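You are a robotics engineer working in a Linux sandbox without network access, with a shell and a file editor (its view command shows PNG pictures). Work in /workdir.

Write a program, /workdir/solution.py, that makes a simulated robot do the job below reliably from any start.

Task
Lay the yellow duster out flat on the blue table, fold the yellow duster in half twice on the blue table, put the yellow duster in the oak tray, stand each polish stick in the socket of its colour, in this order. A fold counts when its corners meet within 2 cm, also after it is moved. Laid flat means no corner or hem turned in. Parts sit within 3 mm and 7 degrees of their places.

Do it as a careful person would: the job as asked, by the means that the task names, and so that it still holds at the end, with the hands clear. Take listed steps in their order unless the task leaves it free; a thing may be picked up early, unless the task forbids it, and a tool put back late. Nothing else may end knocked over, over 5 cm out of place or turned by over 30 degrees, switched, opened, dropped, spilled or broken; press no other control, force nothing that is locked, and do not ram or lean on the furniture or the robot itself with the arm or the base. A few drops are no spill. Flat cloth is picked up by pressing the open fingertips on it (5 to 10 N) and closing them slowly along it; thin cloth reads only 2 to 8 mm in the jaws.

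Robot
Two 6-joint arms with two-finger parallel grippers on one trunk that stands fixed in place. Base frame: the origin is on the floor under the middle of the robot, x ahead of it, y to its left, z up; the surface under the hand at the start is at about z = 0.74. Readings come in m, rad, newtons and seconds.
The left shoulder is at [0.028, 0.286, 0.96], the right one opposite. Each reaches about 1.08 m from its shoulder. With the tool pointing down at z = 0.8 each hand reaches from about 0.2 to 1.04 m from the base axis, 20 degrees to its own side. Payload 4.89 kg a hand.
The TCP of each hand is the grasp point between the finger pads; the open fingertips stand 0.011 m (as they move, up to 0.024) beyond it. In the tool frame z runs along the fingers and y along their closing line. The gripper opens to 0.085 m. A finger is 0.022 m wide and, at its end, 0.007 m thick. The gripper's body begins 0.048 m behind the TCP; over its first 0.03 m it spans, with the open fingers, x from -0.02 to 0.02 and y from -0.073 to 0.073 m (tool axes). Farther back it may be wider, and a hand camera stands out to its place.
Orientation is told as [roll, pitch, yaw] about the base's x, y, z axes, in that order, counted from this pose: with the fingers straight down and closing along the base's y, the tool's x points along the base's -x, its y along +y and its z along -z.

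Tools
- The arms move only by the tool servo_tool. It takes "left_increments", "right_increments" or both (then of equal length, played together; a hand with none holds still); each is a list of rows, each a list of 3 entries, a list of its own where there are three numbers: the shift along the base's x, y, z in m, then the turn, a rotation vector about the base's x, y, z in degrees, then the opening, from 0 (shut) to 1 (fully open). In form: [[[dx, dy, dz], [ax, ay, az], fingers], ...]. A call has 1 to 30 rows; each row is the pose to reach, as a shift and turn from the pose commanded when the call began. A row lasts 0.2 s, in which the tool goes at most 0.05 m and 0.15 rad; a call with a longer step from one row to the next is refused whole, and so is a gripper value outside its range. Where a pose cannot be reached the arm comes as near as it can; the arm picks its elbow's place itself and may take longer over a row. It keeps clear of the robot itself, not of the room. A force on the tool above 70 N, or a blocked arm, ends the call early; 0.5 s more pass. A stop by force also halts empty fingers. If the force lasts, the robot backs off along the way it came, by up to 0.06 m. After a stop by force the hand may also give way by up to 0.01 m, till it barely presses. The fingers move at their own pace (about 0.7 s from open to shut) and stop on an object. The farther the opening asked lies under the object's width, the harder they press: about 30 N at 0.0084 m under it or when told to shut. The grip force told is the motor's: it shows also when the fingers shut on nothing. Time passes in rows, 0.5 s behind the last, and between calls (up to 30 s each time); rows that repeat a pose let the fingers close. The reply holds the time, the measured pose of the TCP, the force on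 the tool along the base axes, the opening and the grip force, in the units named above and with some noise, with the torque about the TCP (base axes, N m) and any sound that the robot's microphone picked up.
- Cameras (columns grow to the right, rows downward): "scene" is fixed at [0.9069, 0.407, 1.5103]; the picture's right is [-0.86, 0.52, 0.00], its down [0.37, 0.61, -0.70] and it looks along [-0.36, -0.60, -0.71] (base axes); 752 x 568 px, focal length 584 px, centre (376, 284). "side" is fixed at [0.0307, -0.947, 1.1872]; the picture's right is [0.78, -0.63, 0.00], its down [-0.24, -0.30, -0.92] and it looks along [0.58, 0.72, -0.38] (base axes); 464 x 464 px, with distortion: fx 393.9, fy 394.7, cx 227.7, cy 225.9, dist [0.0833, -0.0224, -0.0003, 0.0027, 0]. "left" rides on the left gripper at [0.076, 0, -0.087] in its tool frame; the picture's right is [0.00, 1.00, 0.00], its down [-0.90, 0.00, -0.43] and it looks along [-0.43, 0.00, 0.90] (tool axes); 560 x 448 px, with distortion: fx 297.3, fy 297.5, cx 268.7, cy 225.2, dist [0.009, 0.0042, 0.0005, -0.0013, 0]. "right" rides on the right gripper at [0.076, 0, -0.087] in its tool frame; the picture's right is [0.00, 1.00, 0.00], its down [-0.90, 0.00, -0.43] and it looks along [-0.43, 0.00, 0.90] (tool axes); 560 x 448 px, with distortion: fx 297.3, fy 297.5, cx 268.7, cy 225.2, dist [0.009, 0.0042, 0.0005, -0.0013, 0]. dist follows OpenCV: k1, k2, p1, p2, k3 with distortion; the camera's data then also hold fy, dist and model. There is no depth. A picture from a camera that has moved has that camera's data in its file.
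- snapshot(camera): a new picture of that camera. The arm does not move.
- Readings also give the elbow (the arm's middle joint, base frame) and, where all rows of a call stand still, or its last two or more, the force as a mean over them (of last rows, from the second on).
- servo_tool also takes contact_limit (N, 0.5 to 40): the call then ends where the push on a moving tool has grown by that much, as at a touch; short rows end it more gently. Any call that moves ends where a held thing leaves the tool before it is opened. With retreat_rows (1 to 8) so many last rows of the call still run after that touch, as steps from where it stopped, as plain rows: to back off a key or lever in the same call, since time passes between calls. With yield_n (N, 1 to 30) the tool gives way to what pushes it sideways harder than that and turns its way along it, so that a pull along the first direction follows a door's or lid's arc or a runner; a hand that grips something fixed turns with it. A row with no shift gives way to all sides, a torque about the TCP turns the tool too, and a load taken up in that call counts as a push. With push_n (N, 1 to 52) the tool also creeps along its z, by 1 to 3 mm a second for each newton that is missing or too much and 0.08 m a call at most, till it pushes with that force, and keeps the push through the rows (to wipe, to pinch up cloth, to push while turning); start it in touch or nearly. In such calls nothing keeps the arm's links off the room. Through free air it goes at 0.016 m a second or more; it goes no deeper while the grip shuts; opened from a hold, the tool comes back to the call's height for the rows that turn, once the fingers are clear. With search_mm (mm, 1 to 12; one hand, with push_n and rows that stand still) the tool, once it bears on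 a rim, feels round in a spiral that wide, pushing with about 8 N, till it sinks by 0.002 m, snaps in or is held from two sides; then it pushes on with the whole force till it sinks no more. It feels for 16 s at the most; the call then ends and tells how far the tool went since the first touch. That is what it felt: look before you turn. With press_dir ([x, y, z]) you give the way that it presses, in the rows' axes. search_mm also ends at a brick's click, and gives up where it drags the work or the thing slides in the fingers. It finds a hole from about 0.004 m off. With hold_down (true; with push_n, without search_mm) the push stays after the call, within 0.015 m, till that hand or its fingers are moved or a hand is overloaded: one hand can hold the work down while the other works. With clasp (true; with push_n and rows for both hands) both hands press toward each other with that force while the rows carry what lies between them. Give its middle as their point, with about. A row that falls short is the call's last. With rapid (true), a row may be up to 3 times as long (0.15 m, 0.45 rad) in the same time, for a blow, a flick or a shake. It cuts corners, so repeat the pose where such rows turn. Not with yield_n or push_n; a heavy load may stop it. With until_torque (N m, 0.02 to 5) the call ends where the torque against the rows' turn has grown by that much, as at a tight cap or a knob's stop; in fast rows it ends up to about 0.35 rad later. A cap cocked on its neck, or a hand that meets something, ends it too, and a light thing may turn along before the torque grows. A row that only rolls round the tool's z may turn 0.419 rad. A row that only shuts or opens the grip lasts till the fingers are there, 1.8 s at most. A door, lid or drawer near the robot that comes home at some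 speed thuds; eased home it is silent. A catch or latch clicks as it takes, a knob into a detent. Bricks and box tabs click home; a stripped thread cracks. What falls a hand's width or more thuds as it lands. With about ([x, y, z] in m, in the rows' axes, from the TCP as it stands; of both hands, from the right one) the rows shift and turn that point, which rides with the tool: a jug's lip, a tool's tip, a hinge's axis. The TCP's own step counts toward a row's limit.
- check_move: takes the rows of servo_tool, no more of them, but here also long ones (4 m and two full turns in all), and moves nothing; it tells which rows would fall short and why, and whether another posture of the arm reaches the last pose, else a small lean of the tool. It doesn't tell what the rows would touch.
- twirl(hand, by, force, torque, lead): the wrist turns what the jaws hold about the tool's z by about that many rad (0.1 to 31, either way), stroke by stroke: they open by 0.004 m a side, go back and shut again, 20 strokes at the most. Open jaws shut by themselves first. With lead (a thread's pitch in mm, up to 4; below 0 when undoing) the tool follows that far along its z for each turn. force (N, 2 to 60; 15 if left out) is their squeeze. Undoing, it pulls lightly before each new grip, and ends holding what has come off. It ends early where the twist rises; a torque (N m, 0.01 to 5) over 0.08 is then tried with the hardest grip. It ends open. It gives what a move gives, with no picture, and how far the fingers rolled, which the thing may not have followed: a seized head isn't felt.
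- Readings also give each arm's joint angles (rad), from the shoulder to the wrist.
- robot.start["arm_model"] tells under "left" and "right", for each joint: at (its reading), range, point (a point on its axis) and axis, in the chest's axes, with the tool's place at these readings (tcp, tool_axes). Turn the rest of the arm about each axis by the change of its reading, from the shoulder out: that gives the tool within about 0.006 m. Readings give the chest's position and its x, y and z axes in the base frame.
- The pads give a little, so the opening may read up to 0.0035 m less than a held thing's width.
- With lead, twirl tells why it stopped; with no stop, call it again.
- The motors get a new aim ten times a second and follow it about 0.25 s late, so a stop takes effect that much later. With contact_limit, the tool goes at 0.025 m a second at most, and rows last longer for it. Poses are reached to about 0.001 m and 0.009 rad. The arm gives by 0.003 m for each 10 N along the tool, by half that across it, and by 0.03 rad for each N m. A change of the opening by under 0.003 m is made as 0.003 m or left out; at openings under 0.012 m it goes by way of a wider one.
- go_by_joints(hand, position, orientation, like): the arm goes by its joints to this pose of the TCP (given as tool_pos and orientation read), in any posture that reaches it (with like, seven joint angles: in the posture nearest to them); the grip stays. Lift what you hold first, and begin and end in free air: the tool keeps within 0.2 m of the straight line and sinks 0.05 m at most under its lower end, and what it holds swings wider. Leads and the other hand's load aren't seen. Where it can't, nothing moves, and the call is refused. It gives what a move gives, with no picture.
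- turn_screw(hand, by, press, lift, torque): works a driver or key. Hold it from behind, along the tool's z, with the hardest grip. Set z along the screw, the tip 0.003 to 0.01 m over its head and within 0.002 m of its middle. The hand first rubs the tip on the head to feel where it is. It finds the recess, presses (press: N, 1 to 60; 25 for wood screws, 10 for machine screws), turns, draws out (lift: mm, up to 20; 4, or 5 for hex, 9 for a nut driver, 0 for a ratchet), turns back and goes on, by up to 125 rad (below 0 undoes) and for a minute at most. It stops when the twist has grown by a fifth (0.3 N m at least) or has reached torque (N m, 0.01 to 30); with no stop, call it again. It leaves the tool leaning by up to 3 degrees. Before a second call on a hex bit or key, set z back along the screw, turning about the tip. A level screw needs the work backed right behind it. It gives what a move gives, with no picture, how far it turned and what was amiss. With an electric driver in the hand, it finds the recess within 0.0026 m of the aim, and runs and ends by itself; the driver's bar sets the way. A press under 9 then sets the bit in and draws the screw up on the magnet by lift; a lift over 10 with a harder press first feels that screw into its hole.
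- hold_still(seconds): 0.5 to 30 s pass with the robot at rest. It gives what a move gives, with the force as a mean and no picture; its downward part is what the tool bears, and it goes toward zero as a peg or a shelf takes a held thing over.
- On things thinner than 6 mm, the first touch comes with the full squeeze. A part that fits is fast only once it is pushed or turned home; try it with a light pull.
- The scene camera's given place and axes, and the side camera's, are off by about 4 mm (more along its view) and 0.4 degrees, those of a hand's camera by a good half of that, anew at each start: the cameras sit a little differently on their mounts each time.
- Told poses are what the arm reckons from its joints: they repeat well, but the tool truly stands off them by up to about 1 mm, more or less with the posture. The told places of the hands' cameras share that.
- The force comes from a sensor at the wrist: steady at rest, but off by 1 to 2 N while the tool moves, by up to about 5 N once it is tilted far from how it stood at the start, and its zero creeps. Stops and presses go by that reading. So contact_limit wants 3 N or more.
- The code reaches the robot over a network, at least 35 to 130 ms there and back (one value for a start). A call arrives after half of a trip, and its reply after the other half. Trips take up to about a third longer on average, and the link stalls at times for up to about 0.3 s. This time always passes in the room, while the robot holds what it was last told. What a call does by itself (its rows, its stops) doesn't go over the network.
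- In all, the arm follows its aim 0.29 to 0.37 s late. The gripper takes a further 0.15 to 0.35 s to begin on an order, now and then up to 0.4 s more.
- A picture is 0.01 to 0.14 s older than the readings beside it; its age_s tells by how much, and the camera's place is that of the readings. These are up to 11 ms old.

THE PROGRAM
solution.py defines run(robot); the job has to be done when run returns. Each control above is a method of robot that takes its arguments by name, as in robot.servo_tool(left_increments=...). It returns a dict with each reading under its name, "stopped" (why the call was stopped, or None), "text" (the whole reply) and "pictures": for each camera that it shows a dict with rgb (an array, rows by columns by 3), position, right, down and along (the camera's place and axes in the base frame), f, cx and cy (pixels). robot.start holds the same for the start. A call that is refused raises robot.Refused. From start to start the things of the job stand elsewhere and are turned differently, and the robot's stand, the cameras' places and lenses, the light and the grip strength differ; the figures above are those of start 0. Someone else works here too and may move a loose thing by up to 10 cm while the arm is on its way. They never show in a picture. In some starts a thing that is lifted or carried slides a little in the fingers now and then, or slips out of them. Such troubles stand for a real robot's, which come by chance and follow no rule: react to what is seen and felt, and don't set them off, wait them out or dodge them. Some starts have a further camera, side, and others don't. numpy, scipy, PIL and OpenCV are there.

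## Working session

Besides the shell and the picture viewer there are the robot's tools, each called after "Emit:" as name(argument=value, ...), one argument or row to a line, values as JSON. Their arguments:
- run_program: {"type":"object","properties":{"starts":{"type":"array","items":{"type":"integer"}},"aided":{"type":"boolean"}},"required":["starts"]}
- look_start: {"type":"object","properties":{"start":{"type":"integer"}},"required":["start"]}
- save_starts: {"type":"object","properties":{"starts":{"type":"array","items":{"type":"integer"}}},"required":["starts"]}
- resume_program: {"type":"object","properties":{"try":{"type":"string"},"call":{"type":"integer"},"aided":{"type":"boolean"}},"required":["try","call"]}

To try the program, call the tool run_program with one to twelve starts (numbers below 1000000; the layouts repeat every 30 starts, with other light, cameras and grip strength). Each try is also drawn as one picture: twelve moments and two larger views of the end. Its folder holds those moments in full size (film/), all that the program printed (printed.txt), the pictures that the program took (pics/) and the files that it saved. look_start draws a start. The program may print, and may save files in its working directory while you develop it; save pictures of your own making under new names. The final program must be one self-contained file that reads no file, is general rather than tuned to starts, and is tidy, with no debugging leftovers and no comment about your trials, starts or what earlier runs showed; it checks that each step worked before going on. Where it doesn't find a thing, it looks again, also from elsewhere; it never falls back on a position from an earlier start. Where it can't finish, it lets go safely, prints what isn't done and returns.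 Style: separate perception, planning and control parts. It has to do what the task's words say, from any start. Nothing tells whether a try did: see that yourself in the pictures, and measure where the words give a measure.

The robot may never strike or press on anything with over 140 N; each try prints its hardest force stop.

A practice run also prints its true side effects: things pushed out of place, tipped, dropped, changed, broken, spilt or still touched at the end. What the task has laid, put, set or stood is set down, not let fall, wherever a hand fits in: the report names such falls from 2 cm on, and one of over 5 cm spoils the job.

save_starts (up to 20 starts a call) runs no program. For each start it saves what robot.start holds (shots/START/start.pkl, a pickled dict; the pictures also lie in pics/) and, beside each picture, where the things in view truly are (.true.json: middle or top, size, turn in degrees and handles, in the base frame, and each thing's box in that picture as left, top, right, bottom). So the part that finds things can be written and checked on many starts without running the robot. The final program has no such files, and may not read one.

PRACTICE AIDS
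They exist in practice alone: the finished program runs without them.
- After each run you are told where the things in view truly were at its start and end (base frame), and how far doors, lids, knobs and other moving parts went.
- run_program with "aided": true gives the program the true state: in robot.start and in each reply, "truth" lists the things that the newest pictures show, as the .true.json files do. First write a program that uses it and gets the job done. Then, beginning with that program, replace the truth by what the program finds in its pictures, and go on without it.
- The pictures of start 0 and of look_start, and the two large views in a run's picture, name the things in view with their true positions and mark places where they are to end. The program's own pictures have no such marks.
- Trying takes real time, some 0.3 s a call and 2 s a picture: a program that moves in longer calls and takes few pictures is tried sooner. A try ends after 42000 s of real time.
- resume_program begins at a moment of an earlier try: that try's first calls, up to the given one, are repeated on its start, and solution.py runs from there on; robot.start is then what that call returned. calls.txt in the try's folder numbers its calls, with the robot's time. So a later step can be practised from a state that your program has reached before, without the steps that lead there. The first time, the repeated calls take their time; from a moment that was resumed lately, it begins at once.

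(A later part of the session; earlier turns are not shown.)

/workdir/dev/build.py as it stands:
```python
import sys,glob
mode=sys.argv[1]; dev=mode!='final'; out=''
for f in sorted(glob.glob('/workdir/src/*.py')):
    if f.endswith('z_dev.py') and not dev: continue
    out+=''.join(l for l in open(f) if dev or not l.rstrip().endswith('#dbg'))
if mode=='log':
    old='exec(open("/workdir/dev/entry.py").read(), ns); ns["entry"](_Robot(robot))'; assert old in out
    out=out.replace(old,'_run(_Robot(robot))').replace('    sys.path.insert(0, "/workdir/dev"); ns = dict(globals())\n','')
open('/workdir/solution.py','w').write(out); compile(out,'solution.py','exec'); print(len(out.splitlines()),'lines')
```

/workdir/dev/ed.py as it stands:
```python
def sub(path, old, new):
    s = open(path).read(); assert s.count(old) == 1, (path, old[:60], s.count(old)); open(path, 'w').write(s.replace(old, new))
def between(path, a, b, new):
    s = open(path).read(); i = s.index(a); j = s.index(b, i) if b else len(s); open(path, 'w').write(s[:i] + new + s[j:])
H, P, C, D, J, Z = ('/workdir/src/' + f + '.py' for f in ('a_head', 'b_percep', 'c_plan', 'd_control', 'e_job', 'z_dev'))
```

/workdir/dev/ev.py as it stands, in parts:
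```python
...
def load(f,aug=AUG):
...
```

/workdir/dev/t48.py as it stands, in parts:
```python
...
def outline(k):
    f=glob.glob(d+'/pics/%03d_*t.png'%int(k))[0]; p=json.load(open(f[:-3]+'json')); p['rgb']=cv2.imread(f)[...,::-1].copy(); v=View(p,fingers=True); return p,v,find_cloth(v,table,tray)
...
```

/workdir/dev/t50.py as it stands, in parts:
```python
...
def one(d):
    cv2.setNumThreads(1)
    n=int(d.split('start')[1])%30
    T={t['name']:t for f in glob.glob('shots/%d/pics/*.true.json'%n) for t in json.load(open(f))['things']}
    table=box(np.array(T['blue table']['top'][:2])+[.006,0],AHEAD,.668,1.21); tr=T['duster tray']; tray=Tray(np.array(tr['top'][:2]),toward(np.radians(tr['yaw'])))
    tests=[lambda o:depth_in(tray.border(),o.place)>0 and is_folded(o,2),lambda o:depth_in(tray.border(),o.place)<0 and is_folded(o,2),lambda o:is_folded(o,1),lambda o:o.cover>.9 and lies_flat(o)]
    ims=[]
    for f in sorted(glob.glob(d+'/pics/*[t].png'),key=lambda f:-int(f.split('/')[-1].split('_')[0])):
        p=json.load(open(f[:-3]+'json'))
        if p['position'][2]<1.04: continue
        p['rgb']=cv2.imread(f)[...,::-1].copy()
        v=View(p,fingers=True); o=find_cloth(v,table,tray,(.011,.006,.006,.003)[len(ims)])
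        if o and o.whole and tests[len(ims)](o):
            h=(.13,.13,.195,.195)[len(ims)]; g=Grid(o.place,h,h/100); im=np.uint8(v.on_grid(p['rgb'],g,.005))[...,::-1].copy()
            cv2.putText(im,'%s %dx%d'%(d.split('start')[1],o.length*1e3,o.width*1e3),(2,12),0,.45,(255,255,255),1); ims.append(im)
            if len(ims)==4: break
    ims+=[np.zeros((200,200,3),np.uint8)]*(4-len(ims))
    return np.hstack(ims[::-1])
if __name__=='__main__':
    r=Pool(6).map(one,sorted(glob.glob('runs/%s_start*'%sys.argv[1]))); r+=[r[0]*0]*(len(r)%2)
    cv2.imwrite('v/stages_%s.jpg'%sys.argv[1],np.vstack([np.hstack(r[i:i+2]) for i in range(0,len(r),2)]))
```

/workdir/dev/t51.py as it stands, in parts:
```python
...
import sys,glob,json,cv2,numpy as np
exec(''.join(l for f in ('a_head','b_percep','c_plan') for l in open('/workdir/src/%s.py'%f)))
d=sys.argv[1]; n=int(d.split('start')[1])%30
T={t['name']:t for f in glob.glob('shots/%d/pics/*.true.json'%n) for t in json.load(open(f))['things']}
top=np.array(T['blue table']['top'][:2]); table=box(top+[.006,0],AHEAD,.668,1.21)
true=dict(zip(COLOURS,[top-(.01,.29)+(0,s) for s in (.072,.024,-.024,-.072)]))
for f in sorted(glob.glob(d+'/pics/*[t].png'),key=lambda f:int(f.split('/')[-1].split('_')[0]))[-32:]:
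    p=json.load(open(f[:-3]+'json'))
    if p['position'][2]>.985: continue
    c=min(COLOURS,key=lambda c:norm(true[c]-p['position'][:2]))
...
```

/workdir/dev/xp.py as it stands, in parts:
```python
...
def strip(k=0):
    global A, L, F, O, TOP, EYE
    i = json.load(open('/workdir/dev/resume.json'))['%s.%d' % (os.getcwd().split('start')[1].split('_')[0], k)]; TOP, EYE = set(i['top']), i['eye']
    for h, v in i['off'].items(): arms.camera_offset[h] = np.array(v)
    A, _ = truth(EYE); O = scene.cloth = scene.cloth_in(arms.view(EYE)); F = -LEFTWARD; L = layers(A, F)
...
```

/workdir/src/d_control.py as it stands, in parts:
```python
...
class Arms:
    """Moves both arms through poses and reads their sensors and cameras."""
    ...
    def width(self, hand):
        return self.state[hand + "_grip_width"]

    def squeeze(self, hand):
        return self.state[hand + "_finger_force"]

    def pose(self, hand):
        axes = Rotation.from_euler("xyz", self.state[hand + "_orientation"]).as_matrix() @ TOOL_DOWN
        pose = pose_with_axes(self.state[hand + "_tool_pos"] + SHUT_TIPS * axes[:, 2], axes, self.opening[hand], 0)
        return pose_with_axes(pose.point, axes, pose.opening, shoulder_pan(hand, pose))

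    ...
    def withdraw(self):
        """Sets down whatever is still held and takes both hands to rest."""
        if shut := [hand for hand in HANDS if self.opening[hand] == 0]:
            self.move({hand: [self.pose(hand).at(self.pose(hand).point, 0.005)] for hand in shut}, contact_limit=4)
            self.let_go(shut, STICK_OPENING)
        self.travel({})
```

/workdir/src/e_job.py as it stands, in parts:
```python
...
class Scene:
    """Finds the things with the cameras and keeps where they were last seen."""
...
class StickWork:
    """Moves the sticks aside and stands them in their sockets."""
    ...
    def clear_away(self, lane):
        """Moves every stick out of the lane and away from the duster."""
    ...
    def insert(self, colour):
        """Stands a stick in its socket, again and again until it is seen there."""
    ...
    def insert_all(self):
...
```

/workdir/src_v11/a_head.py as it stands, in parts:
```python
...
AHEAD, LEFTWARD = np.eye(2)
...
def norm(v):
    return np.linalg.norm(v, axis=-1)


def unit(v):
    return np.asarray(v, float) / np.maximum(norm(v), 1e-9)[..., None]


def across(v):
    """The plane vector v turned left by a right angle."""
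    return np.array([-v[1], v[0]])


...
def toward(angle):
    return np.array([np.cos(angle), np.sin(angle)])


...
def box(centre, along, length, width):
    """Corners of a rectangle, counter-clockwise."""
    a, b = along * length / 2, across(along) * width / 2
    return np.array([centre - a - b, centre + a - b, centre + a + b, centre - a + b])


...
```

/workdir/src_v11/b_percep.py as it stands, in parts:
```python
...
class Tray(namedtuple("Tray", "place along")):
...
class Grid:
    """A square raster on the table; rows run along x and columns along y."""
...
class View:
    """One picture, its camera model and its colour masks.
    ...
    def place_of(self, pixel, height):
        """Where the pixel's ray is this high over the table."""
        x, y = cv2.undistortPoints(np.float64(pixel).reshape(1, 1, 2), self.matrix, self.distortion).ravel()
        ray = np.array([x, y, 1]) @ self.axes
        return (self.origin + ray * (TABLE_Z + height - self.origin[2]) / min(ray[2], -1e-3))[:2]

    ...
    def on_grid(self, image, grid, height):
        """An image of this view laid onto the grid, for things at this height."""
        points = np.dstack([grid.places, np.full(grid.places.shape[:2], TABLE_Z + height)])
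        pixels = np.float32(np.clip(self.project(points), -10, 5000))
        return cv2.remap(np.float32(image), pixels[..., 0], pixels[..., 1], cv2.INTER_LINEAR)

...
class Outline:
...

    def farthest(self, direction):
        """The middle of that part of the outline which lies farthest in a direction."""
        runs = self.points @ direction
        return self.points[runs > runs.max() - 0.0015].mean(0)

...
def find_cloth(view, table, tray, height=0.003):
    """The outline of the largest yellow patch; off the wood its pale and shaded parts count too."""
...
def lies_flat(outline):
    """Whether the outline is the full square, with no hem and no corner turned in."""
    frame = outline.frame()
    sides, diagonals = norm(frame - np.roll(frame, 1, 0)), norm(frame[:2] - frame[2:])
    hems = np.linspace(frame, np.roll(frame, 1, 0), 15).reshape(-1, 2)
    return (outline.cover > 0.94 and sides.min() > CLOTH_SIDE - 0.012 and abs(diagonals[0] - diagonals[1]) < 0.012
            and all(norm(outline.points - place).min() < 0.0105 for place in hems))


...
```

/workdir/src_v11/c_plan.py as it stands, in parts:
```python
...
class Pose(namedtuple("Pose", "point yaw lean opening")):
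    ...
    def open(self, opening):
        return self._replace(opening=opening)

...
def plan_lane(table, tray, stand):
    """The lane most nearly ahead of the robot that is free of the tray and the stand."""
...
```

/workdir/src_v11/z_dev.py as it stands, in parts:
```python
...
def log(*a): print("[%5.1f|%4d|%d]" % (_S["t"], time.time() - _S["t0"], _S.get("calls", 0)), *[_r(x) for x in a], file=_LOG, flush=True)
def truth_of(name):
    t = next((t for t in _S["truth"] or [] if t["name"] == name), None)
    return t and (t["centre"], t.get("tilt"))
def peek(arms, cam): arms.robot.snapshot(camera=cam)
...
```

View /workdir/v/a.jpg

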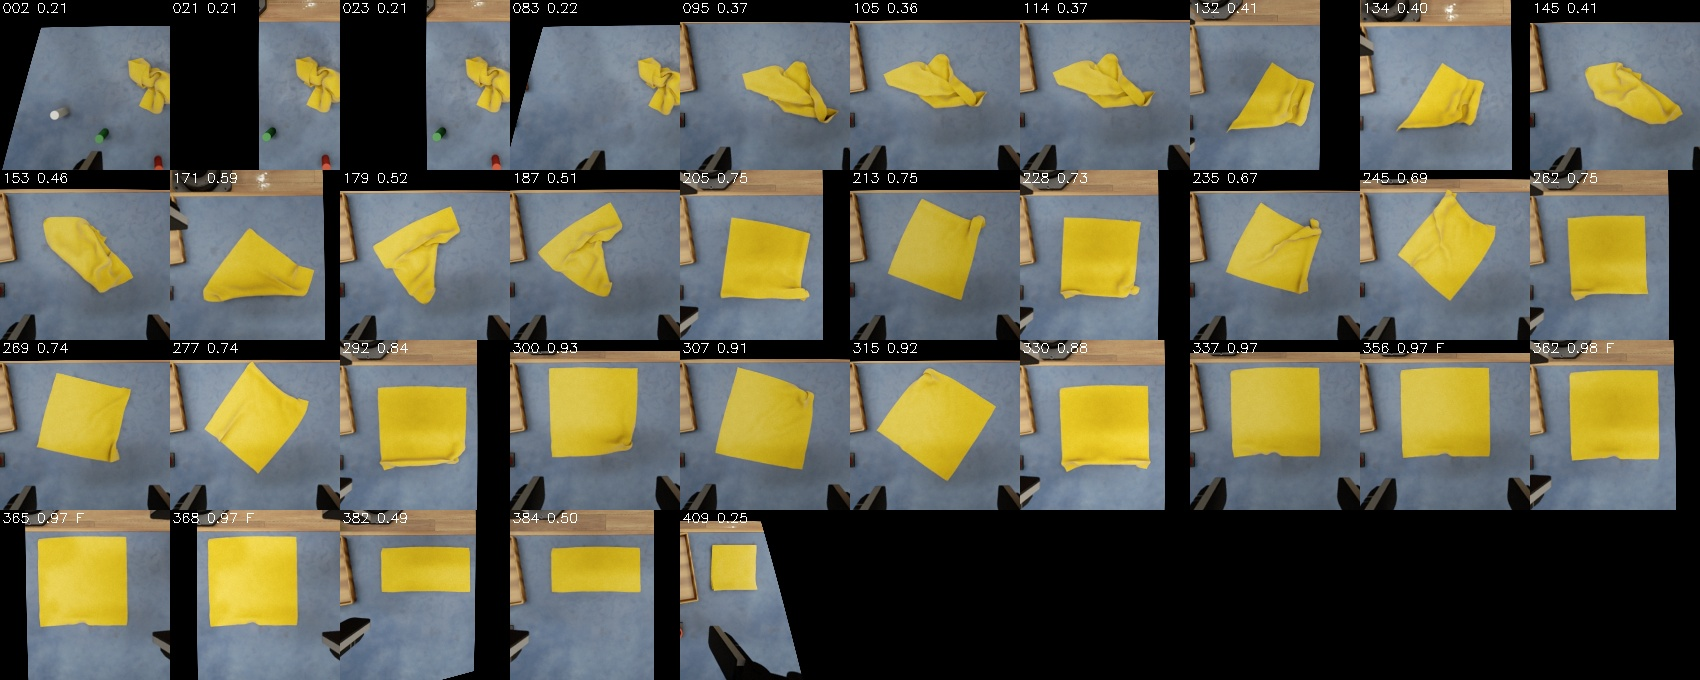

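```bash
cd /workdir && sed -n '/def push_home/,/def insert_all/p' src/e_job.py; cat dev/entry.py | head -60; cat src/z_dev.py | head -70; for r in 084 085 086 087; do ls -d runs/${r}_* | tr '\n' ' '; echo; done; grep -h "push\|seated\|feel\|touch" runs/087*/log.txt | head -60
```

```text
    def push_home(self, hand, colour, yaw):
        """Looks at the socket past the held stick, lowers the stick and feels for the hole if it meets the rim."""
        arms, scene = self.arms, self.scene
        for _ in range(3):
            if not self.carry(hand, [socket_look_pose(hand, scene.stand.sockets[colour], yaw)]):
                return
            if seen := find_socket(arms.view(hand), colour, scene.table):
                log("seen", colour, (seen.place - scene.stand.sockets[colour]) * 1000, seen.fit)  #dbg
                scene.stand = scene.stand.moved_to(colour, seen.place)
            seated = stick_pose(scene.stand.sockets[colour], yaw, 0, opening=0).moved(rise=SOCKET_FLOOR)
            if not self.carry(hand, [seated.moved(rise=0.077), seated.moved(rise=0.03)]):
                return
            arms.move({hand: [seated.moved(rise=-0.006)]}, contact_limit=4)
            log("touch", (arms.pose(hand).point - seated.point) * 1000, arms.state[hand + "_ft_force"])  #dbg
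            for feeling in ({}, {"search_mm": 2}, {"search_mm": 5}):        # a wide search drags the stand along
                if arms.pose(hand).point[2] > seated.point[2] + 0.002:
                    arms.play({hand: [arms.pose(hand)] * 10}, push_n=10, **feeling)
                    log("search", feeling, (arms.pose(hand).point - seated.point) * 1000, arms.state[hand + "_ft_force"])  #dbg
            if arms.pose(hand).point[2] < seated.point[2] + 0.012:
                break
            self.carry(hand, [seated.moved(rise=0.077)])
        else:
            arms.move({hand: [seated.moved(rise=-0.006)]}, contact_limit=4)
        scene.stand = scene.stand.moved_to(colour, arms.pose(hand).point[:2])
        scene.sticks[colour] = Stick(scene.stand.sockets[colour], None, 1.0)
        arms.let_go([hand], 0.038)

    def insert_all(self):
def entry(robot):
    exec(open('/workdir/dev/xp.py').read(), globals())
    q = open('/workdir/dev/queue.txt').read().strip().split('\n')
    open('/workdir/dev/queue.txt', 'w').write('\n'.join(q[1:]))
    log("EXP", q[0]); setup(robot); exec(q[0], globals())


# ===================== dev harness =====================
import os, sys, time, json, traceback
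_LOG = open("log.txt", "a") if "runs" in os.getcwd() else sys.stdout
_S = {"t": 0, "truth": [], "n": 0, "t0": time.time()}
def _r(x):
    if isinstance(x, (np.ndarray, float, np.floating)): return np.round(x, 3).tolist()
    if isinstance(x, dict): return {k: _r(v) for k, v in x.items()}
    if isinstance(x, (list, tuple)): return [_r(v) for v in x]
    return x
def log(*a): print("[%5.1f|%4d|%d]" % (_S["t"], time.time() - _S["t0"], _S.get("calls", 0)), *[_r(x) for x in a], file=_LOG, flush=True)
def truth_of(name):
    t = next((t for t in _S["truth"] or [] if t["name"] == name), None)
    return t and (t["centre"], t.get("tilt"))
def peek(arms, cam): arms.robot.snapshot(camera=cam)
def _cloth(): return next((t for t in _S["truth"] or [] if t["name"] == "yellow duster"), None)
def log_cloth(o):
    c = _cloth(); k = o.corners(); p = np.array([x.place for x in k])
    log("CLOTH pic%d cover %.2f rect %d x %d fill %.2f whole %d" % (_S["n"], o.cover, o.length * 1e3, o.width * 1e3, o.area / o.length / o.width, o.whole),
        "sides", np.int32(norm(p - np.roll(p, 1, 0)) * 1e3), "diag", np.int32(norm(p[:2] - p[2:]) * 1e3), "blunt", np.int32([x.bluntness * 1e3 for x in k]), "ang", np.int32([np.degrees(x.angle) for x in k]))
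    if c:
        oc = np.array(c["own_corners"]); D = norm(oc[:, None] - oc[None])
        log("   true open %.2f top %d" % (c["lies_open"], (c["top_z"] - .74) * 1e3), "gaps", np.int32(D[np.triu_indices(4, 1)] * 1e3), "z", np.int32((oc[:, 2] - .74) * 1e3))
    _S["outline"] = o; _draw()
def _draw(lift=None):
    o = _S["outline"]; v = View(_S["pic"]); g = Grid(o.place, 0.24, 0.001)
    px = np.float32(v.project(np.dstack([g.places, np.full(g.places.shape[:2], TABLE_Z + .003)])))
    im = cv2.remap(_S["pic"]["rgb"], px[..., 0], px[..., 1], cv2.INTER_LINEAR)[..., ::-1].copy()
    u = lambda p: tuple(int(x) for x in ((np.array(p[:2]) - g.start) / g.step)[::-1])
    for t in o.tips: cv2.putText(im, "%d" % (t.merit * 9.99), u(t.place - unit(t.sides[0] + t.sides[1]) * .012), 0, .5, (0, 0, 0), 1)
    if _cloth():
        for i, k in enumerate(_cloth()["own_corners"]): cv2.circle(im, u(k), 3 + int(abs(k[2] - .74) * 300), (0, 0, 255), 1 if k[2] > .745 else -1)
    for h in (lift.holds.values() if lift else []):
        for s in (1, -1): c = h.place + h.closing * s * .0265; cv2.line(im, u(c + across(h.closing) * .011), u(c - across(h.closing) * .011), (255, 0, 0), 4)
    cv2.imwrite("c%03d.jpg" % _S["n"], im)
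def log_lift(lift): log("LIFT", {h: (p.point[:2], p.yaw, norm(p.lean)) for h, p in lift.poses.items()}); _draw(lift)
class _Robot:
    def __init__(s, robot):
        s._r = robot; s.Refused = robot.Refused; s.start = dict(robot.start)
        if "left_tool_pos" not in s.start: s.start.update(robot.hold_still(seconds=0.5))
        if len(s.start.get("pictures") or {}) < 3: s.start["pictures"] = {"scene": robot.snapshot(camera="scene")["pictures"]["scene"]}
    def __getattr__(s, name):
        def call(**kw):
            r = getattr(s._r, name)(**kw); _S["t"] = r.get("t", _S["t"]); _S["calls"] = _S.get("calls", 0) + 1
            if name == "snapshot":
                _S["n"] += 1; _S["truth"] = r.get("truth"); _S["pic"] = p = r["pictures"][kw["camera"]]
                d = {k: (v.tolist() if isinstance(v, np.ndarray) else v) for k, v in p.items() if k != "rgb"}; d["truth"] = _S["truth"]
                f = "p%03d_%s" % (_S["n"], kw["camera"]); cv2.imwrite(f + ".png", p["rgb"][..., ::-1]); json.dump(d, open(f + ".json", "w"))
            return r
        return call
_run = run
def run(robot):
    sys.path.insert(0, "/workdir/dev"); ns = dict(globals())
    try:
        exec(open("/workdir/dev/entry.py").read(), ns); ns["entry"](_Robot(robot))
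    except Exception: log(traceback.format_exc()[-900:])
    log("END")
runs/084_start273 
runs/085_start270 
runs/086_start281 
runs/087_start321 
```

```bash
cd /workdir && cat > dev/t52.py <<'E'
# notch measure on all views that passed as flat
import sys,glob,json,cv2,numpy as np
from multiprocessing import Pool
exec(''.join(l for f in ('a_head','b_percep','c_plan') for l in open('/workdir/src_v10/%s.py'%f)))
def notch(o,k):
    a,b=np.roll(o.points,k,0),np.roll(o.points,-k,0); u=unit(b-a); d=o.points-a
    v=u[:,0]*d[:,1]-u[:,1]*d[:,0]; return v.max(),o.points[v.argmax()]
def one(d):
    cv2.setNumThreads(1)
    n=int(d.split('start')[1])%30
    T={t['name']:t for f in glob.glob('shots/%d/pics/*.true.json'%n) for t in json.load(open(f))['things']}
    table=box(np.array(T['blue table']['top'][:2])+[.006,0],AHEAD,.668,1.21); tr=T['duster tray']; tray=Tray(np.array(tr['top'][:2]),toward(np.radians(tr['yaw']))); out=[]
    for f in sorted(glob.glob(d+'/pics/*[t].png')):
        p=json.load(open(f[:-3]+'json'))
        if p['position'][2]<1.15: continue
        p['rgb']=cv2.imread(f)[...,::-1].copy()
        v=View(p,fingers=True); o=find_cloth(v,table,tray)
        if o and o.whole and o.cover>.9 and lies_flat(o):
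            m,q=notch(o,12); g=Grid(q,.06,.0008); out.append((m,f,np.uint8(v.on_grid(p['rgb'],g,.003))[...,::-1].copy()))
    return out
if __name__=='__main__':
    r=Pool(8).map(one,sorted(sum((glob.glob('runs/%s_start*'%k) for k in sys.argv[1:]),[])))
    a=np.array([x[0] for o in r for x in o])*1e3; print(len(a),np.percentile(a,[50,90,95,98,99,100]).round(1))
    top=sorted((max(o,key=lambda x:x[0]) for o in r if o),key=lambda x:-x[0])[:10]; ims=[]
    for m,f,im in top:
        print(f,round(m*1e3,1),[round(x[0]*1e3,1) for o in r for x in o if x[1].split('/')[1]==f.split('/')[1]].__repr__().replace('np.float64',''))
        cv2.putText(im,'%s %.1f'%(f.split('/')[1][9:],m*1e3),(2,12),0,.45,(0,0,0),1); ims.append(im)
    cv2.imwrite('v/a.jpg',np.hstack(ims))
E
time python3 dev/t52.py 074 082 083 088 089
```

```text
460 [2.  3.  3.7 4.5 6.5 8. ]
runs/088_start325/pics/150_right.png 8.0 [(8.0), (3.6), (2.9), (2.4), (2.6), (2.4)]
runs/089_start422/pics/365_left.png 8.0 [(7.8), (7.9), (8.0), (7.6)]
runs/088_start332/pics/287_left.png 5.7 [(5.6), (5.7), (2.0)]
runs/088_start324/pics/143_left.png 4.9 [(4.9), (4.3), (3.9), (4.2), (3.3)]
runs/083_start302/pics/231_left.png 4.6 [(4.5), (4.6), (3.8), (4.0), (3.0), (2.3), (2.5), (1.8), (1.6), (1.9)]
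runs/089_start362/pics/168_left.png 4.5 [(4.1), (4.5), (2.2), (2.6), (3.0), (1.4), (1.9), (2.0), (1.9), (1.7)]
runs/074_start225/pics/136_left.png 4.5 [(4.5), (3.0), (2.6), (2.9), (2.6)]
runs/074_start229/pics/217_right.png 4.3 [(4.3), (1.5), (1.6), (1.4), (1.5)]
runs/089_start344/pics/169_right.png 4.0 [(4.0), (1.8), (2.5), (1.6), (2.0), (1.8), (1.8), (1.9), (2.0), (2.0)]
runs/074_start228/pics/166_left.png 3.9 [(3.9), (3.1), (2.6), (3.1), (3.5), (2.0), (2.6), (1.9), (2.4)]
real	3m2.832s
user	5m14.219s
sys	0m39.878s
```

View /workdir/v/a.jpg

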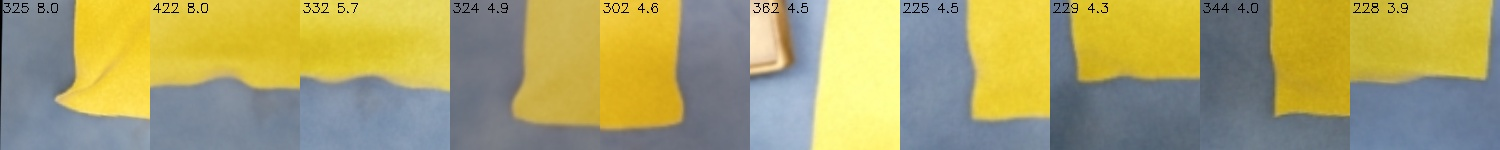

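```bash
cd /workdir && python3 - <<'E'
import sys; sys.path.insert(0,'dev')
from ed import *
sub(P,'''    def farthest(self, direction):''','''    def notch(self):
        """The depth of the deepest short dent in the outline."""
        before, after = np.roll(self.points, 12, 0), np.roll(self.points, -12, 0)
        return ((self.points - before) * across(unit(after - before).T).T).sum(1).max()

    def farthest(self, direction):''')
sub(P,"""            and all(norm(outline.points - place).min() < 0.0105 for place in hems))""","""            and outline.notch() < 0.0053 and all(norm(outline.points - place).min() < 0.0105 for place in hems))""")
sub(J,"""(arms.pose(hand).point - seated.point) * 1000, arms.state[hand + "_ft_force"])  #dbg
            if arms""","""(arms.pose(hand).point - seated.point) * 1000, arms.state[hand + "_ft_force"], arms.state[hand + "_ft_torque"], arms.width(hand) * 1e3, arms.squeeze(hand), arms.state["stopped"])  #dbg
            if arms""")
E
for d in runs/08[389]_start*; do echo -n "${d#runs/} "; tail -n 130 $d/calls.txt | awk '{d=$2-p; p=$2; if (NR>1 && q>2.6 && q<2.95 && r<2.5 && d>4 && $4!="snapshot" && pk!="snapshot") printf "%.1f ", d; r=q; q=d; pk=$4}'; echo; done | awk 'NF>1'; cp dev/entry.py dev/entry_queue.py; cat > dev/entry.py <<'E'
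def entry(robot):
    arms = Arms(robot); scene = Scene(arms); sticks = StickWork(arms, scene)
    sticks.clear_away(plan_lane(scene.table, scene.tray, scene.stand)); sticks.insert_all(); arms.withdraw()
E
python3 dev/build.py dev; grep -n "#dbg" src/e_job.py | cut -c1-170 | head -30
```

```text
083_start302 6.8 
083_start316 6.8 
083_start319 6.7 
088_start326 16.8 
088_start327 4.7 
088_start328 18.5 
088_start331 16.9 
089_start342 6.8 
089_start343 5.4 5.1 
089_start363 6.7 16.9 18.2 7.2 
089_start370 5.2 
089_start376 17.0 17.0 
089_start422 17.0 
2122 lines
22:        log("table", self.table[[0, 2]], "tray", self.tray, "stand", self.stand.place)  #dbg
88:            log("camera offset", hand, offset * 1000)  #dbg
110:        log("stick", colour, self.sticks[colour], truth_of(colour + " polish stick"))  #dbg
116:        log("socket", colour, (socket.place - self.stand.sockets[colour]) * 1000, socket.fit, socket.filled, truth_of(colour + " polish stick"))  #dbg
123:        log_cloth(self.cloth)  #dbg
171:        log("grasp", hand, self.arms.width(hand), self.arms.squeeze(hand))  #dbg
186:        log("set down", (self.arms.pose(hand).point - pose.point) * 1000)  #dbg
233:        log("shift", colour, hand, pose, place, rise)  #dbg
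284:                log("seen", colour, (seen.place - scene.stand.sockets[colour]) * 1000, seen.fit)  #dbg
290:            log("touch", (arms.pose(hand).point - seated.point) * 1000, arms.state[hand + "_ft_force"])  #dbg
294:                    log("search", feeling, (arms.pose(hand).point - seated.point) * 1000, arms.state[hand + "_ft_force"], arms.state[hand + "_ft_torque"], arms.width(
324:        log(self.lane)  #dbg
368:        log("span", self.span(), [(self.arms.width(h), self.arms.state[h + "_ft_force"][1]) for h in HANDS])  #dbg
381:        log("slide", shift, ways and list(ways))  #dbg
396:            log("iron")  #dbg
407:        if ways: log("turn", -facing, [ways["left"][k].yaw for k in (0, -1)])  #dbg
449:            log_lift(lift)  #dbg
475:            log_lift(Lift(holds, lift.poses or {}))  #dbg
506:            log("fold2", fold and (fold.hand, fold.pinch.yaw, norm(fold.pinch.lean)))  #dbg
511:                log("held", round(self.arms.width(fold.hand) * 1e3, 1), self.arms.squeeze(fold.hand))  #dbg
538:            log("scoop plan", scoop and (scoop.hand, scoop.clamp, scoop.inward))  #dbg
545:                log("tray seen", seen and (seen.place - tray.place) * 1000)  #dbg
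549:                log("laid", round(arms.width(hand) * 1e3, 1), arms.squeeze(hand))  #dbg
564:            log("FLAT")  #dbg
568:            log("AGAIN")  #dbg
579:        log("TRAY ok")  #dbg
581:        log("DONE")  #dbg
584:        log("TROUBLE", trouble)  #dbg
```

```bash
cd /workdir && python3 - <<'E'
import sys; sys.path.insert(0,'dev')
from ed import *
sub(J,"""            log("touch", (arms.pose(hand).point - seated.point) * 1000, arms.state[hand + "_ft_force"])  #dbg
""","""            peek(arms, hand); log("touch", (arms.pose(hand).point - seated.point) * 1000, arms.state[hand + "_ft_force"], arms.pose(hand).point, truth_of(colour + " polish stick"))  #dbg
""")
sub(J,"""                    log("search", feeling,""","""                    peek(arms, hand); log("search", feeling, truth_of(colour + " polish stick"),""")
E
python3 dev/build.py dev
```

```text
2122 lines
```

Emit:
run_program(
  starts=[363,376,326,328,331,422],
  aided=true,
)

```text
start 363: the program ran to its end; ended at 286 s after 151 calls; force stops 0; side effects: none; picture: runs/090_start363/film.png
truly, at the start (base frame, m): yellow duster middle [0.432, 0.181, 0.759], its own corners [[0.487, 0.233, 0.741], [0.461, 0.085, 0.741], [0.419, 0.15, 0.766], [0.421, 0.258, 0.751]], 30% lying open; blue table top [0.648, -0.055, 0.74], turned -90.0 degrees; duster tray top [0.452, -0.393, 0.745], turned -81.0 degrees; red polish stick middle [0.74, 0.219, 0.77], turned -138.0 degrees; white polish stick middle [0.717, 0.046, 0.77], turned 5.0 degrees; green polish stick middle [0.536, 0.004, 0.77], turned 135.0 degrees; blue polish stick middle [0.681, 0.404, 0.77], turned 15.0 degrees; polish stick stand middle [0.638, -0.345, 0.754], turned -90.0 degrees; oak tray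 middle [0.452, -0.393, 0.754], turned -81.0 degrees
truly, at the end (base frame, m): yellow duster middle [0.431, 0.183, 0.758], its own corners [[0.488, 0.234, 0.741], [0.461, 0.085, 0.741], [0.418, 0.152, 0.768], [0.42, 0.259, 0.75]], 31% lying open; blue table top [0.648, -0.055, 0.74], turned -90.0 degrees; duster tray top [0.452, -0.393, 0.745], turned -81.0 degrees; red polish stick middle [0.627, -0.273, 0.778], turned -143.0 degrees; white polish stick middle [0.629, -0.32, 0.778], turned 7.0 degrees; green polish stick middle [0.632, -0.368, 0.778], turned 136.0 degrees; blue polish stick middle [0.633, -0.415, 0.778], turned 15.0 degrees; oak tray middle [0.452, -0.393, 0.754], turned -81.0 degrees; polish stick stand middle [0.63, -0.344, 0.754], turned -88.0 degrees

start 376: the program ran to its end; ended at 318 s after 180 calls; force stops 0; side effects: none; picture: runs/090_start376/film.png
truly, at the start (base frame, m): yellow duster middle [0.676, -0.016, 0.755], its own corners [[0.703, 0.059, 0.741], [0.761, -0.072, 0.741], [0.624, -0.02, 0.774], [0.628, 0.049, 0.741]], 37% lying open; blue table top [0.848, -0.255, 0.74], turned -90.0 degrees; duster tray top [0.659, -0.493, 0.745], turned -90.0 degrees; red polish stick middle [0.848, 0.073, 0.77], turned 2.0 degrees; white polish stick middle [0.809, -0.075, 0.77], turned 45.0 degrees; green polish stick middle [0.943, 0.15, 0.77], turned 56.0 degrees; blue polish stick middle [0.92, -0.044, 0.77], turned 124.0 degrees; oak tray middle [0.659, -0.493, 0.754], turned -90.0 degrees; polish stick stand middle [0.838, -0.545, 0.754], turned -90.0 degrees
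truly, at the end (base frame, m): yellow duster middle [0.676, -0.016, 0.755], its own corners [[0.703, 0.059, 0.741], [0.761, -0.072, 0.741], [0.624, -0.02, 0.774], [0.628, 0.049, 0.741]], 37% lying open; blue table top [0.848, -0.255, 0.74], turned -90.0 degrees; duster tray top [0.659, -0.493, 0.745], turned -90.0 degrees; red polish stick middle [0.838, -0.473, 0.778], turned 3.0 degrees; white polish stick middle [0.838, -0.521, 0.778], turned 45.0 degrees; green polish stick middle [0.839, -0.569, 0.778], turned 57.0 degrees; blue polish stick middle [0.839, -0.616, 0.778], turned 129.0 degrees; oak tray middle [0.659, -0.493, 0.754], turned -90.0 degrees
A stick slipped out of the fingers; it is looked for and taken again.
A stick slipped out of the fingers; it is looked for and taken again.

start 326: the program ran to its end; ended at 315 s after 181 calls; force stops 0; side effects: none; picture: runs/090_start326/film.png
truly, at the start (base frame, m): yellow duster middle [0.529, 0.141, 0.762], its own corners [[0.578, 0.195, 0.741], [0.581, 0.065, 0.741], [0.497, 0.146, 0.799], [0.495, 0.211, 0.741]], 28% lying open; blue table top [0.748, -0.155, 0.74], turned -90.0 degrees; duster tray top [0.561, -0.339, 0.745], turned -97.0 degrees; red polish stick middle [0.69, -0.042, 0.77], turned -3.0 degrees; white polish stick middle [0.805, 0.134, 0.77], turned 132.0 degrees; green polish stick middle [0.972, -0.088, 0.77], turned 178.0 degrees; blue polish stick middle [0.76, 0.004, 0.77], turned 15.0 degrees; oak tray middle [0.561, -0.339, 0.754], turned -97.0 degrees; polish stick stand middle [0.738, -0.445, 0.754], turned -90.0 degrees
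truly, at the end (base frame, m): yellow duster middle [0.529, 0.141, 0.762], its own corners [[0.578, 0.195, 0.741], [0.581, 0.065, 0.741], [0.497, 0.146, 0.799], [0.495, 0.211, 0.741]], 28% lying open; blue table top [0.748, -0.155, 0.74], turned -90.0 degrees; duster tray top [0.561, -0.339, 0.745], turned -97.0 degrees; red polish stick middle [0.733, -0.374, 0.778], turned -6.0 degrees; white polish stick middle [0.734, -0.422, 0.778], turned 132.0 degrees; green polish stick middle [0.736, -0.47, 0.778], turned -67.0 degrees; blue polish stick middle [0.737, -0.517, 0.778], turned 16.0 degrees; oak tray middle [0.561, -0.339, 0.754], turned -97.0 degrees
A stick slipped out of the fingers; it is looked for and taken again.

start 328: the program ran to its end; ended at 296 s after 169 calls; force stops 0; side effects: none; picture: runs/090_start328/film.png
truly, at the start (base frame, m): yellow duster middle [0.633, 0.122, 0.758], its own corners [[0.694, 0.174, 0.741], [0.7, 0.04, 0.741], [0.572, 0.111, 0.781], [0.598, 0.17, 0.741]], 34% lying open; blue table top [0.848, -0.155, 0.74], turned -90.0 degrees; duster tray top [0.636, -0.372, 0.745], turned -89.0 degrees; red polish stick middle [0.863, 0.2, 0.77], turned 41.0 degrees; white polish stick middle [0.746, -0.032, 0.77], turned -109.0 degrees; green polish stick middle [0.81, 0.312, 0.77], turned 68.0 degrees; blue polish stick middle [0.97, -0.089, 0.77], turned -96.0 degrees; oak tray middle [0.636, -0.372, 0.754], turned -89.0 degrees; polish stick stand middle [0.838, -0.445, 0.754], turned -90.0 degrees
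truly, at the end (base frame, m): yellow duster middle [0.632, 0.12, 0.753], its own corners [[0.694, 0.176, 0.741], [0.704, 0.039, 0.741], [0.573, 0.111, 0.772], [0.597, 0.17, 0.741]], 36% lying open; blue table top [0.848, -0.155, 0.74], turned -90.0 degrees; duster tray top [0.636, -0.372, 0.745], turned -89.0 degrees; red polish stick middle [0.838, -0.373, 0.778], turned 41.0 degrees; white polish stick middle [0.838, -0.42, 0.778], turned -109.0 degrees; green polish stick middle [0.838, -0.469, 0.778], turned 72.0 degrees; blue polish stick middle [0.838, -0.516, 0.778], turned -98.0 degrees; oak tray middle [0.636, -0.372, 0.754], turned -89.0 degrees

start 331: the program ran to its end; ended at 252 s after 150 calls; force stops 0; side effects: none; picture: runs/090_start331/film.png
truly, at the start (base frame, m): yellow duster middle [0.486, 0.228, 0.758], its own corners [[0.535, 0.279, 0.741], [0.532, 0.141, 0.741], [0.447, 0.233, 0.782], [0.448, 0.306, 0.741]], 35% lying open; blue table top [0.648, -0.055, 0.74], turned -90.0 degrees; duster tray top [0.465, -0.325, 0.745], turned -95.0 degrees; red polish stick middle [0.619, 0.07, 0.77], turned -119.0 degrees; white polish stick middle [0.634, 0.365, 0.77], turned -109.0 degrees; green polish stick middle [0.709, 0.196, 0.77], turned -141.0 degrees; blue polish stick middle [0.727, 0.38, 0.77], turned 157.0 degrees; oak tray middle [0.465, -0.325, 0.754], turned -95.0 degrees; polish stick stand middle [0.638, -0.345, 0.754], turned -90.0 degrees
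truly, at the end (base frame, m): yellow duster middle [0.486, 0.228, 0.758], its own corners [[0.535, 0.279, 0.741], [0.532, 0.141, 0.741], [0.447, 0.233, 0.782], [0.448, 0.306, 0.741]], 35% lying open; blue table top [0.648, -0.055, 0.74], turned -90.0 degrees; duster tray top [0.465, -0.325, 0.745], turned -95.0 degrees; red polish stick middle [0.639, -0.272, 0.778], turned -119.0 degrees; white polish stick middle [0.638, -0.321, 0.778], turned -106.0 degrees; green polish stick middle [0.638, -0.369, 0.778], turned -142.0 degrees; blue polish stick middle [0.639, -0.417, 0.778], turned 152.0 degrees; oak tray middle [0.465, -0.325, 0.754], turned -95.0 degrees; polish stick stand middle [0.638, -0.345, 0.754], turned -90.0 degrees

start 422: the program ran to its end; ended at 353 s after 185 calls; force stops 0; side effects: none; picture: runs/090_start422/film.png
truly, at the start (base frame, m): yellow duster middle [0.718, 0.658, 0.768], its own corners [[0.714, 0.7, 0.741], [0.79, 0.6, 0.741], [0.66, 0.626, 0.78], [0.701, 0.708, 0.741]], 22% lying open; blue table top [0.848, 0.345, 0.74], turned -90.0 degrees; duster tray top [0.645, 0.072, 0.745], turned -81.0 degrees; red polish stick middle [0.971, 0.662, 0.77], turned -11.0 degrees; white polish stick middle [0.807, 0.353, 0.77], turned 119.0 degrees; green polish stick middle [0.879, 0.485, 0.77], turned -137.0 degrees; blue polish stick middle [0.76, 0.722, 0.77], turned 41.0 degrees; oak tray middle [0.645, 0.072, 0.754], turned -81.0 degrees
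truly, at the end (base frame, m): yellow duster middle [0.712, 0.662, 0.758], its own corners [[0.714, 0.691, 0.741], [0.79, 0.598, 0.741], [0.646, 0.633, 0.761], [0.701, 0.707, 0.741]], 26% lying open; blue table top [0.848, 0.345, 0.74], turned -90.0 degrees; duster tray top [0.645, 0.072, 0.745], turned -81.0 degrees; red polish stick middle [0.838, 0.126, 0.778], turned -40.0 degrees; white polish stick middle [0.838, 0.079, 0.778], turned 123.0 degrees; green polish stick middle [0.838, 0.031, 0.778], turned -145.0 degrees; blue polish stick middle [0.838, -0.017, 0.778], turned 41.0 degrees
A stick slipped out of the fingers; it is looked for and taken again.
A stick slipped out of the fingers; it is looked for and taken again.
```

```bash
cd /workdir && for d in runs/090_*; do echo $d; grep -h "touch\|search\|offset\|Trace\|Error" $d/log.txt | sed 's/^\[[^]]*\] //' | python3 -c "
import sys,re
for l in sys.stdin: print(' ',re.sub(r'-?\d+\.\d+',lambda m:m.group() if abs(float(m.group()))<1 else '%.1f'%float(m.group()),l.strip()).replace(', ',' ')[:230])"; done
```

```text
runs/090_start326
  camera offset right [-1.6 2.0]
  touch [0.51 0.039 0.8] [0.1 -0.5 0.0] [0.738 -0.517 0.782] [[0.738 -0.517 0.778] 1]
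  touch [-0.216 -1.3 22.7] [0.5 -0.5 -1.1] [0.738 -0.375 0.804] [[0.738 -0.373 0.796] 2]
  search {} [[0.738 -0.373 0.778] 1] [-0.092 -0.579 5.2] [-1.5 -0.9 9.4] [-0.06 0.14 0.01] 25.9 34.9 None
  search {'search_mm': 2} [[0.737 -0.373 0.778] 0] [-0.598 -0.812 5.4] [1.8 -1.8 7.8] [0.0 0.07 0.01] 25.9 35.0 None
  search {'search_mm': 5} [[0.733 -0.374 0.778] 0] [-4.7 -1.7 5.0] [1.9 0.0 7.4] [0.12 0.07 0.0] 25.9 34.6 None
  touch [-0.408 -0.182 18.0] [0.3 -0.6 -1.3] [0.736 -0.47 0.799] [[0.736 -0.47 0.796] 180]
  search {} [[0.736 -0.47 0.778] 180] [-0.08 -0.334 0.3] [-1.3 -0.2 9.4] [0.12 0.29 -0.01] 25.9 34.7 None
  touch [0.196 0.342 0.0] [0.7 -0.3 -0.2] [0.734 -0.421 0.781] [[0.734 -0.422 0.778] 0]
runs/090_start328
  camera offset right [-1.4 -2.3]
  touch [0.565 -0.412 17.3] [0.5 -0.5 -0.6] [0.838 -0.422 0.798] [[0.838 -0.42 0.796] 0]
  search {} [[0.838 -0.42 0.778] 0] [0.465 -0.36 -0.2] [0.0 -1.9 9.5] [-0.12 0.11 0.01] 26.0 22.5 None
  touch [0.118 -0.961 -1.2] [-0.1 -0.6 1.1] [0.838 -0.518 0.78] [[0.838 -0.516 0.778] 0]
  touch [-0.185 0.322 16.2] [0.1 0.1 0.7] [0.838 -0.469 0.797] [[0.838 -0.466 0.797] 11]
  search {} [[0.838 -0.466 0.797] 11] [-0.237 0.07 16.0] [-1.9 -0.3 7.9] [0.04 0.06 0.04] 25.5 22.5 None
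  search {'search_mm': 2} [[0.838 -0.467 0.797] 10] [0.181 -0.068 15.9] [-0.5 -4.1 9.4] [-0.19 0.15 0.05] 25.5 22.9 None
  search {'search_mm': 5} [[0.838 -0.473 0.788] 11] [-0.45 -6.3 7.1] [-0.2 0.1 0.8] [-0.08 0.03 0.03] 25.5 22.8 stopped in row 10 (right hand): it sank and bears again or is held from two sides; the commanded pose is now the measure
  touch [0.122 0.999 16.7] [0.6 0.3 -1.1] [0.838 -0.372 0.798] [[0.838 -0.373 0.795] 0]
  search {} [[0.838 -0.373 0.778] 0] [0.222 0.847 -0.3] [-1.4 4.4 9.5] [0.01 0.09 0.03] 26.0 22.6 None
runs/090_start331
  camera offset right [3.1 -2.5]
  touch [0.204 -0.174 -0.4] [-0.1 0.2 -0.3] [0.639 -0.273 0.781] [[0.639 -0.272 0.778] 0]
  touch [0.118 0.266 0.201] [0.6 0.1 -0.1] [0.638 -0.321 0.781] [[0.638 -0.321 0.778] 0]
  touch [-0.108 0.175 -0.3] [-0.2 0.1 1.0] [0.639 -0.369 0.781] [[0.639 -0.369 0.778] 0]
  touch [-0.058 -0.022 0.3] [-0.2 0.2 -0.2] [0.639 -0.417 0.781] [[0.639 -0.417 0.778] 0]
runs/090_start363
  camera offset right [-1.0 -0.359]
  touch [0.249 -0.243 4.1] [-0.5 -0.3 1.2] [0.637 -0.322 0.785] [[0.638 -0.322 0.778] 0]
  search {} [[0.638 -0.322 0.778] 0] [0.353 -0.243 4.0] [-3.3 -0.1 10.3] [-0.03 0.03 0.0] 25.5 31.8 None
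  search {'search_mm': 2} [[0.638 -0.322 0.778] 1] [0.196 -0.304 4.2] [1.4 3.4 6.7] [0.04 -0.14 0.05] 25.5 31.9 None
  search {'search_mm': 5} [[0.629 -0.319 0.778] 0] [-8.8 2.1 3.8] [5.6 -8.2 8.3] [-0.13 -0.3 0.01] 25.5 32.0 None
  touch [-0.267 0.268 -0.1] [-0.3 0.0 1.3] [0.627 -0.273 0.781] [[0.627 -0.273 0.778] 0]
  touch [0.367 -0.568 17.7] [-0.9 -0.8 -0.5] [0.633 -0.417 0.799] [[0.633 -0.415 0.796] 0]
  search {} [[0.633 -0.415 0.778] 1] [-0.013 -0.469 0.2] [-2.1 -5.3 4.5] [0.02 -0.08 0.02] 25.5 31.8 None
  touch [0.162 0.151 -0.2] [-0.7 0.0 2.3] [0.632 -0.369 0.781] [[0.632 -0.368 0.778] 1]
runs/090_start376
  camera offset right [0.616 -1.3]
  touch [0.009 0.095 -0.2] [-0.3 -1.0 0.8] [0.838 -0.521 0.781] [[0.838 -0.521 0.778] 0]
  touch [0.093 -0.339 -0.5] [-0.7 -0.8 1.4] [0.839 -0.617 0.781] [[0.839 -0.616 0.778] 0]
  touch [-0.176 0.976 16.4] [0.3 -0.6 -1.3] [0.838 -0.473 0.797] [[0.838 -0.473 0.795] 0]
  search {} [[0.838 -0.473 0.778] 0] [-0.18 0.776 -0.8] [-2.0 3.3 9.8] [0.12 0.07 0.02] 26.0 27.1 None
  touch [0.252 0.137 17.4] [-0.1 -0.1 -1.2] [0.839 -0.569 0.798] [[0.839 -0.569 0.796] 1]
  search {} [[0.839 -0.569 0.778] 0] [0.248 0.39 -0.1] [-3.3 1.0 8.2] [-0.01 -0.08 0.0] 25.5 27.0 None
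runs/090_start422
  camera offset left [-4.8 -1.0]
  camera offset right [-0.449 -0.54]
  touch [0.513 0.236 1.4] [-0.3 0.4 1.2] [0.839 0.079 0.782] [[0.838 0.079 0.778] 0]
  touch [-0.158 -0.307 0.2] [-0.7 0.1 0.6] [0.838 0.127 0.781] [[0.838 0.126 0.778] 1]
  touch [-0.491 0.088 1.4] [-0.8 0.4 0.9] [0.838 0.031 0.782] [[0.838 0.031 0.778] 0]
  touch [-0.155 0.414 0.1] [-0.7 -0.3 2.3] [0.838 -0.017 0.781] [[0.838 -0.017 0.778] 0]
```

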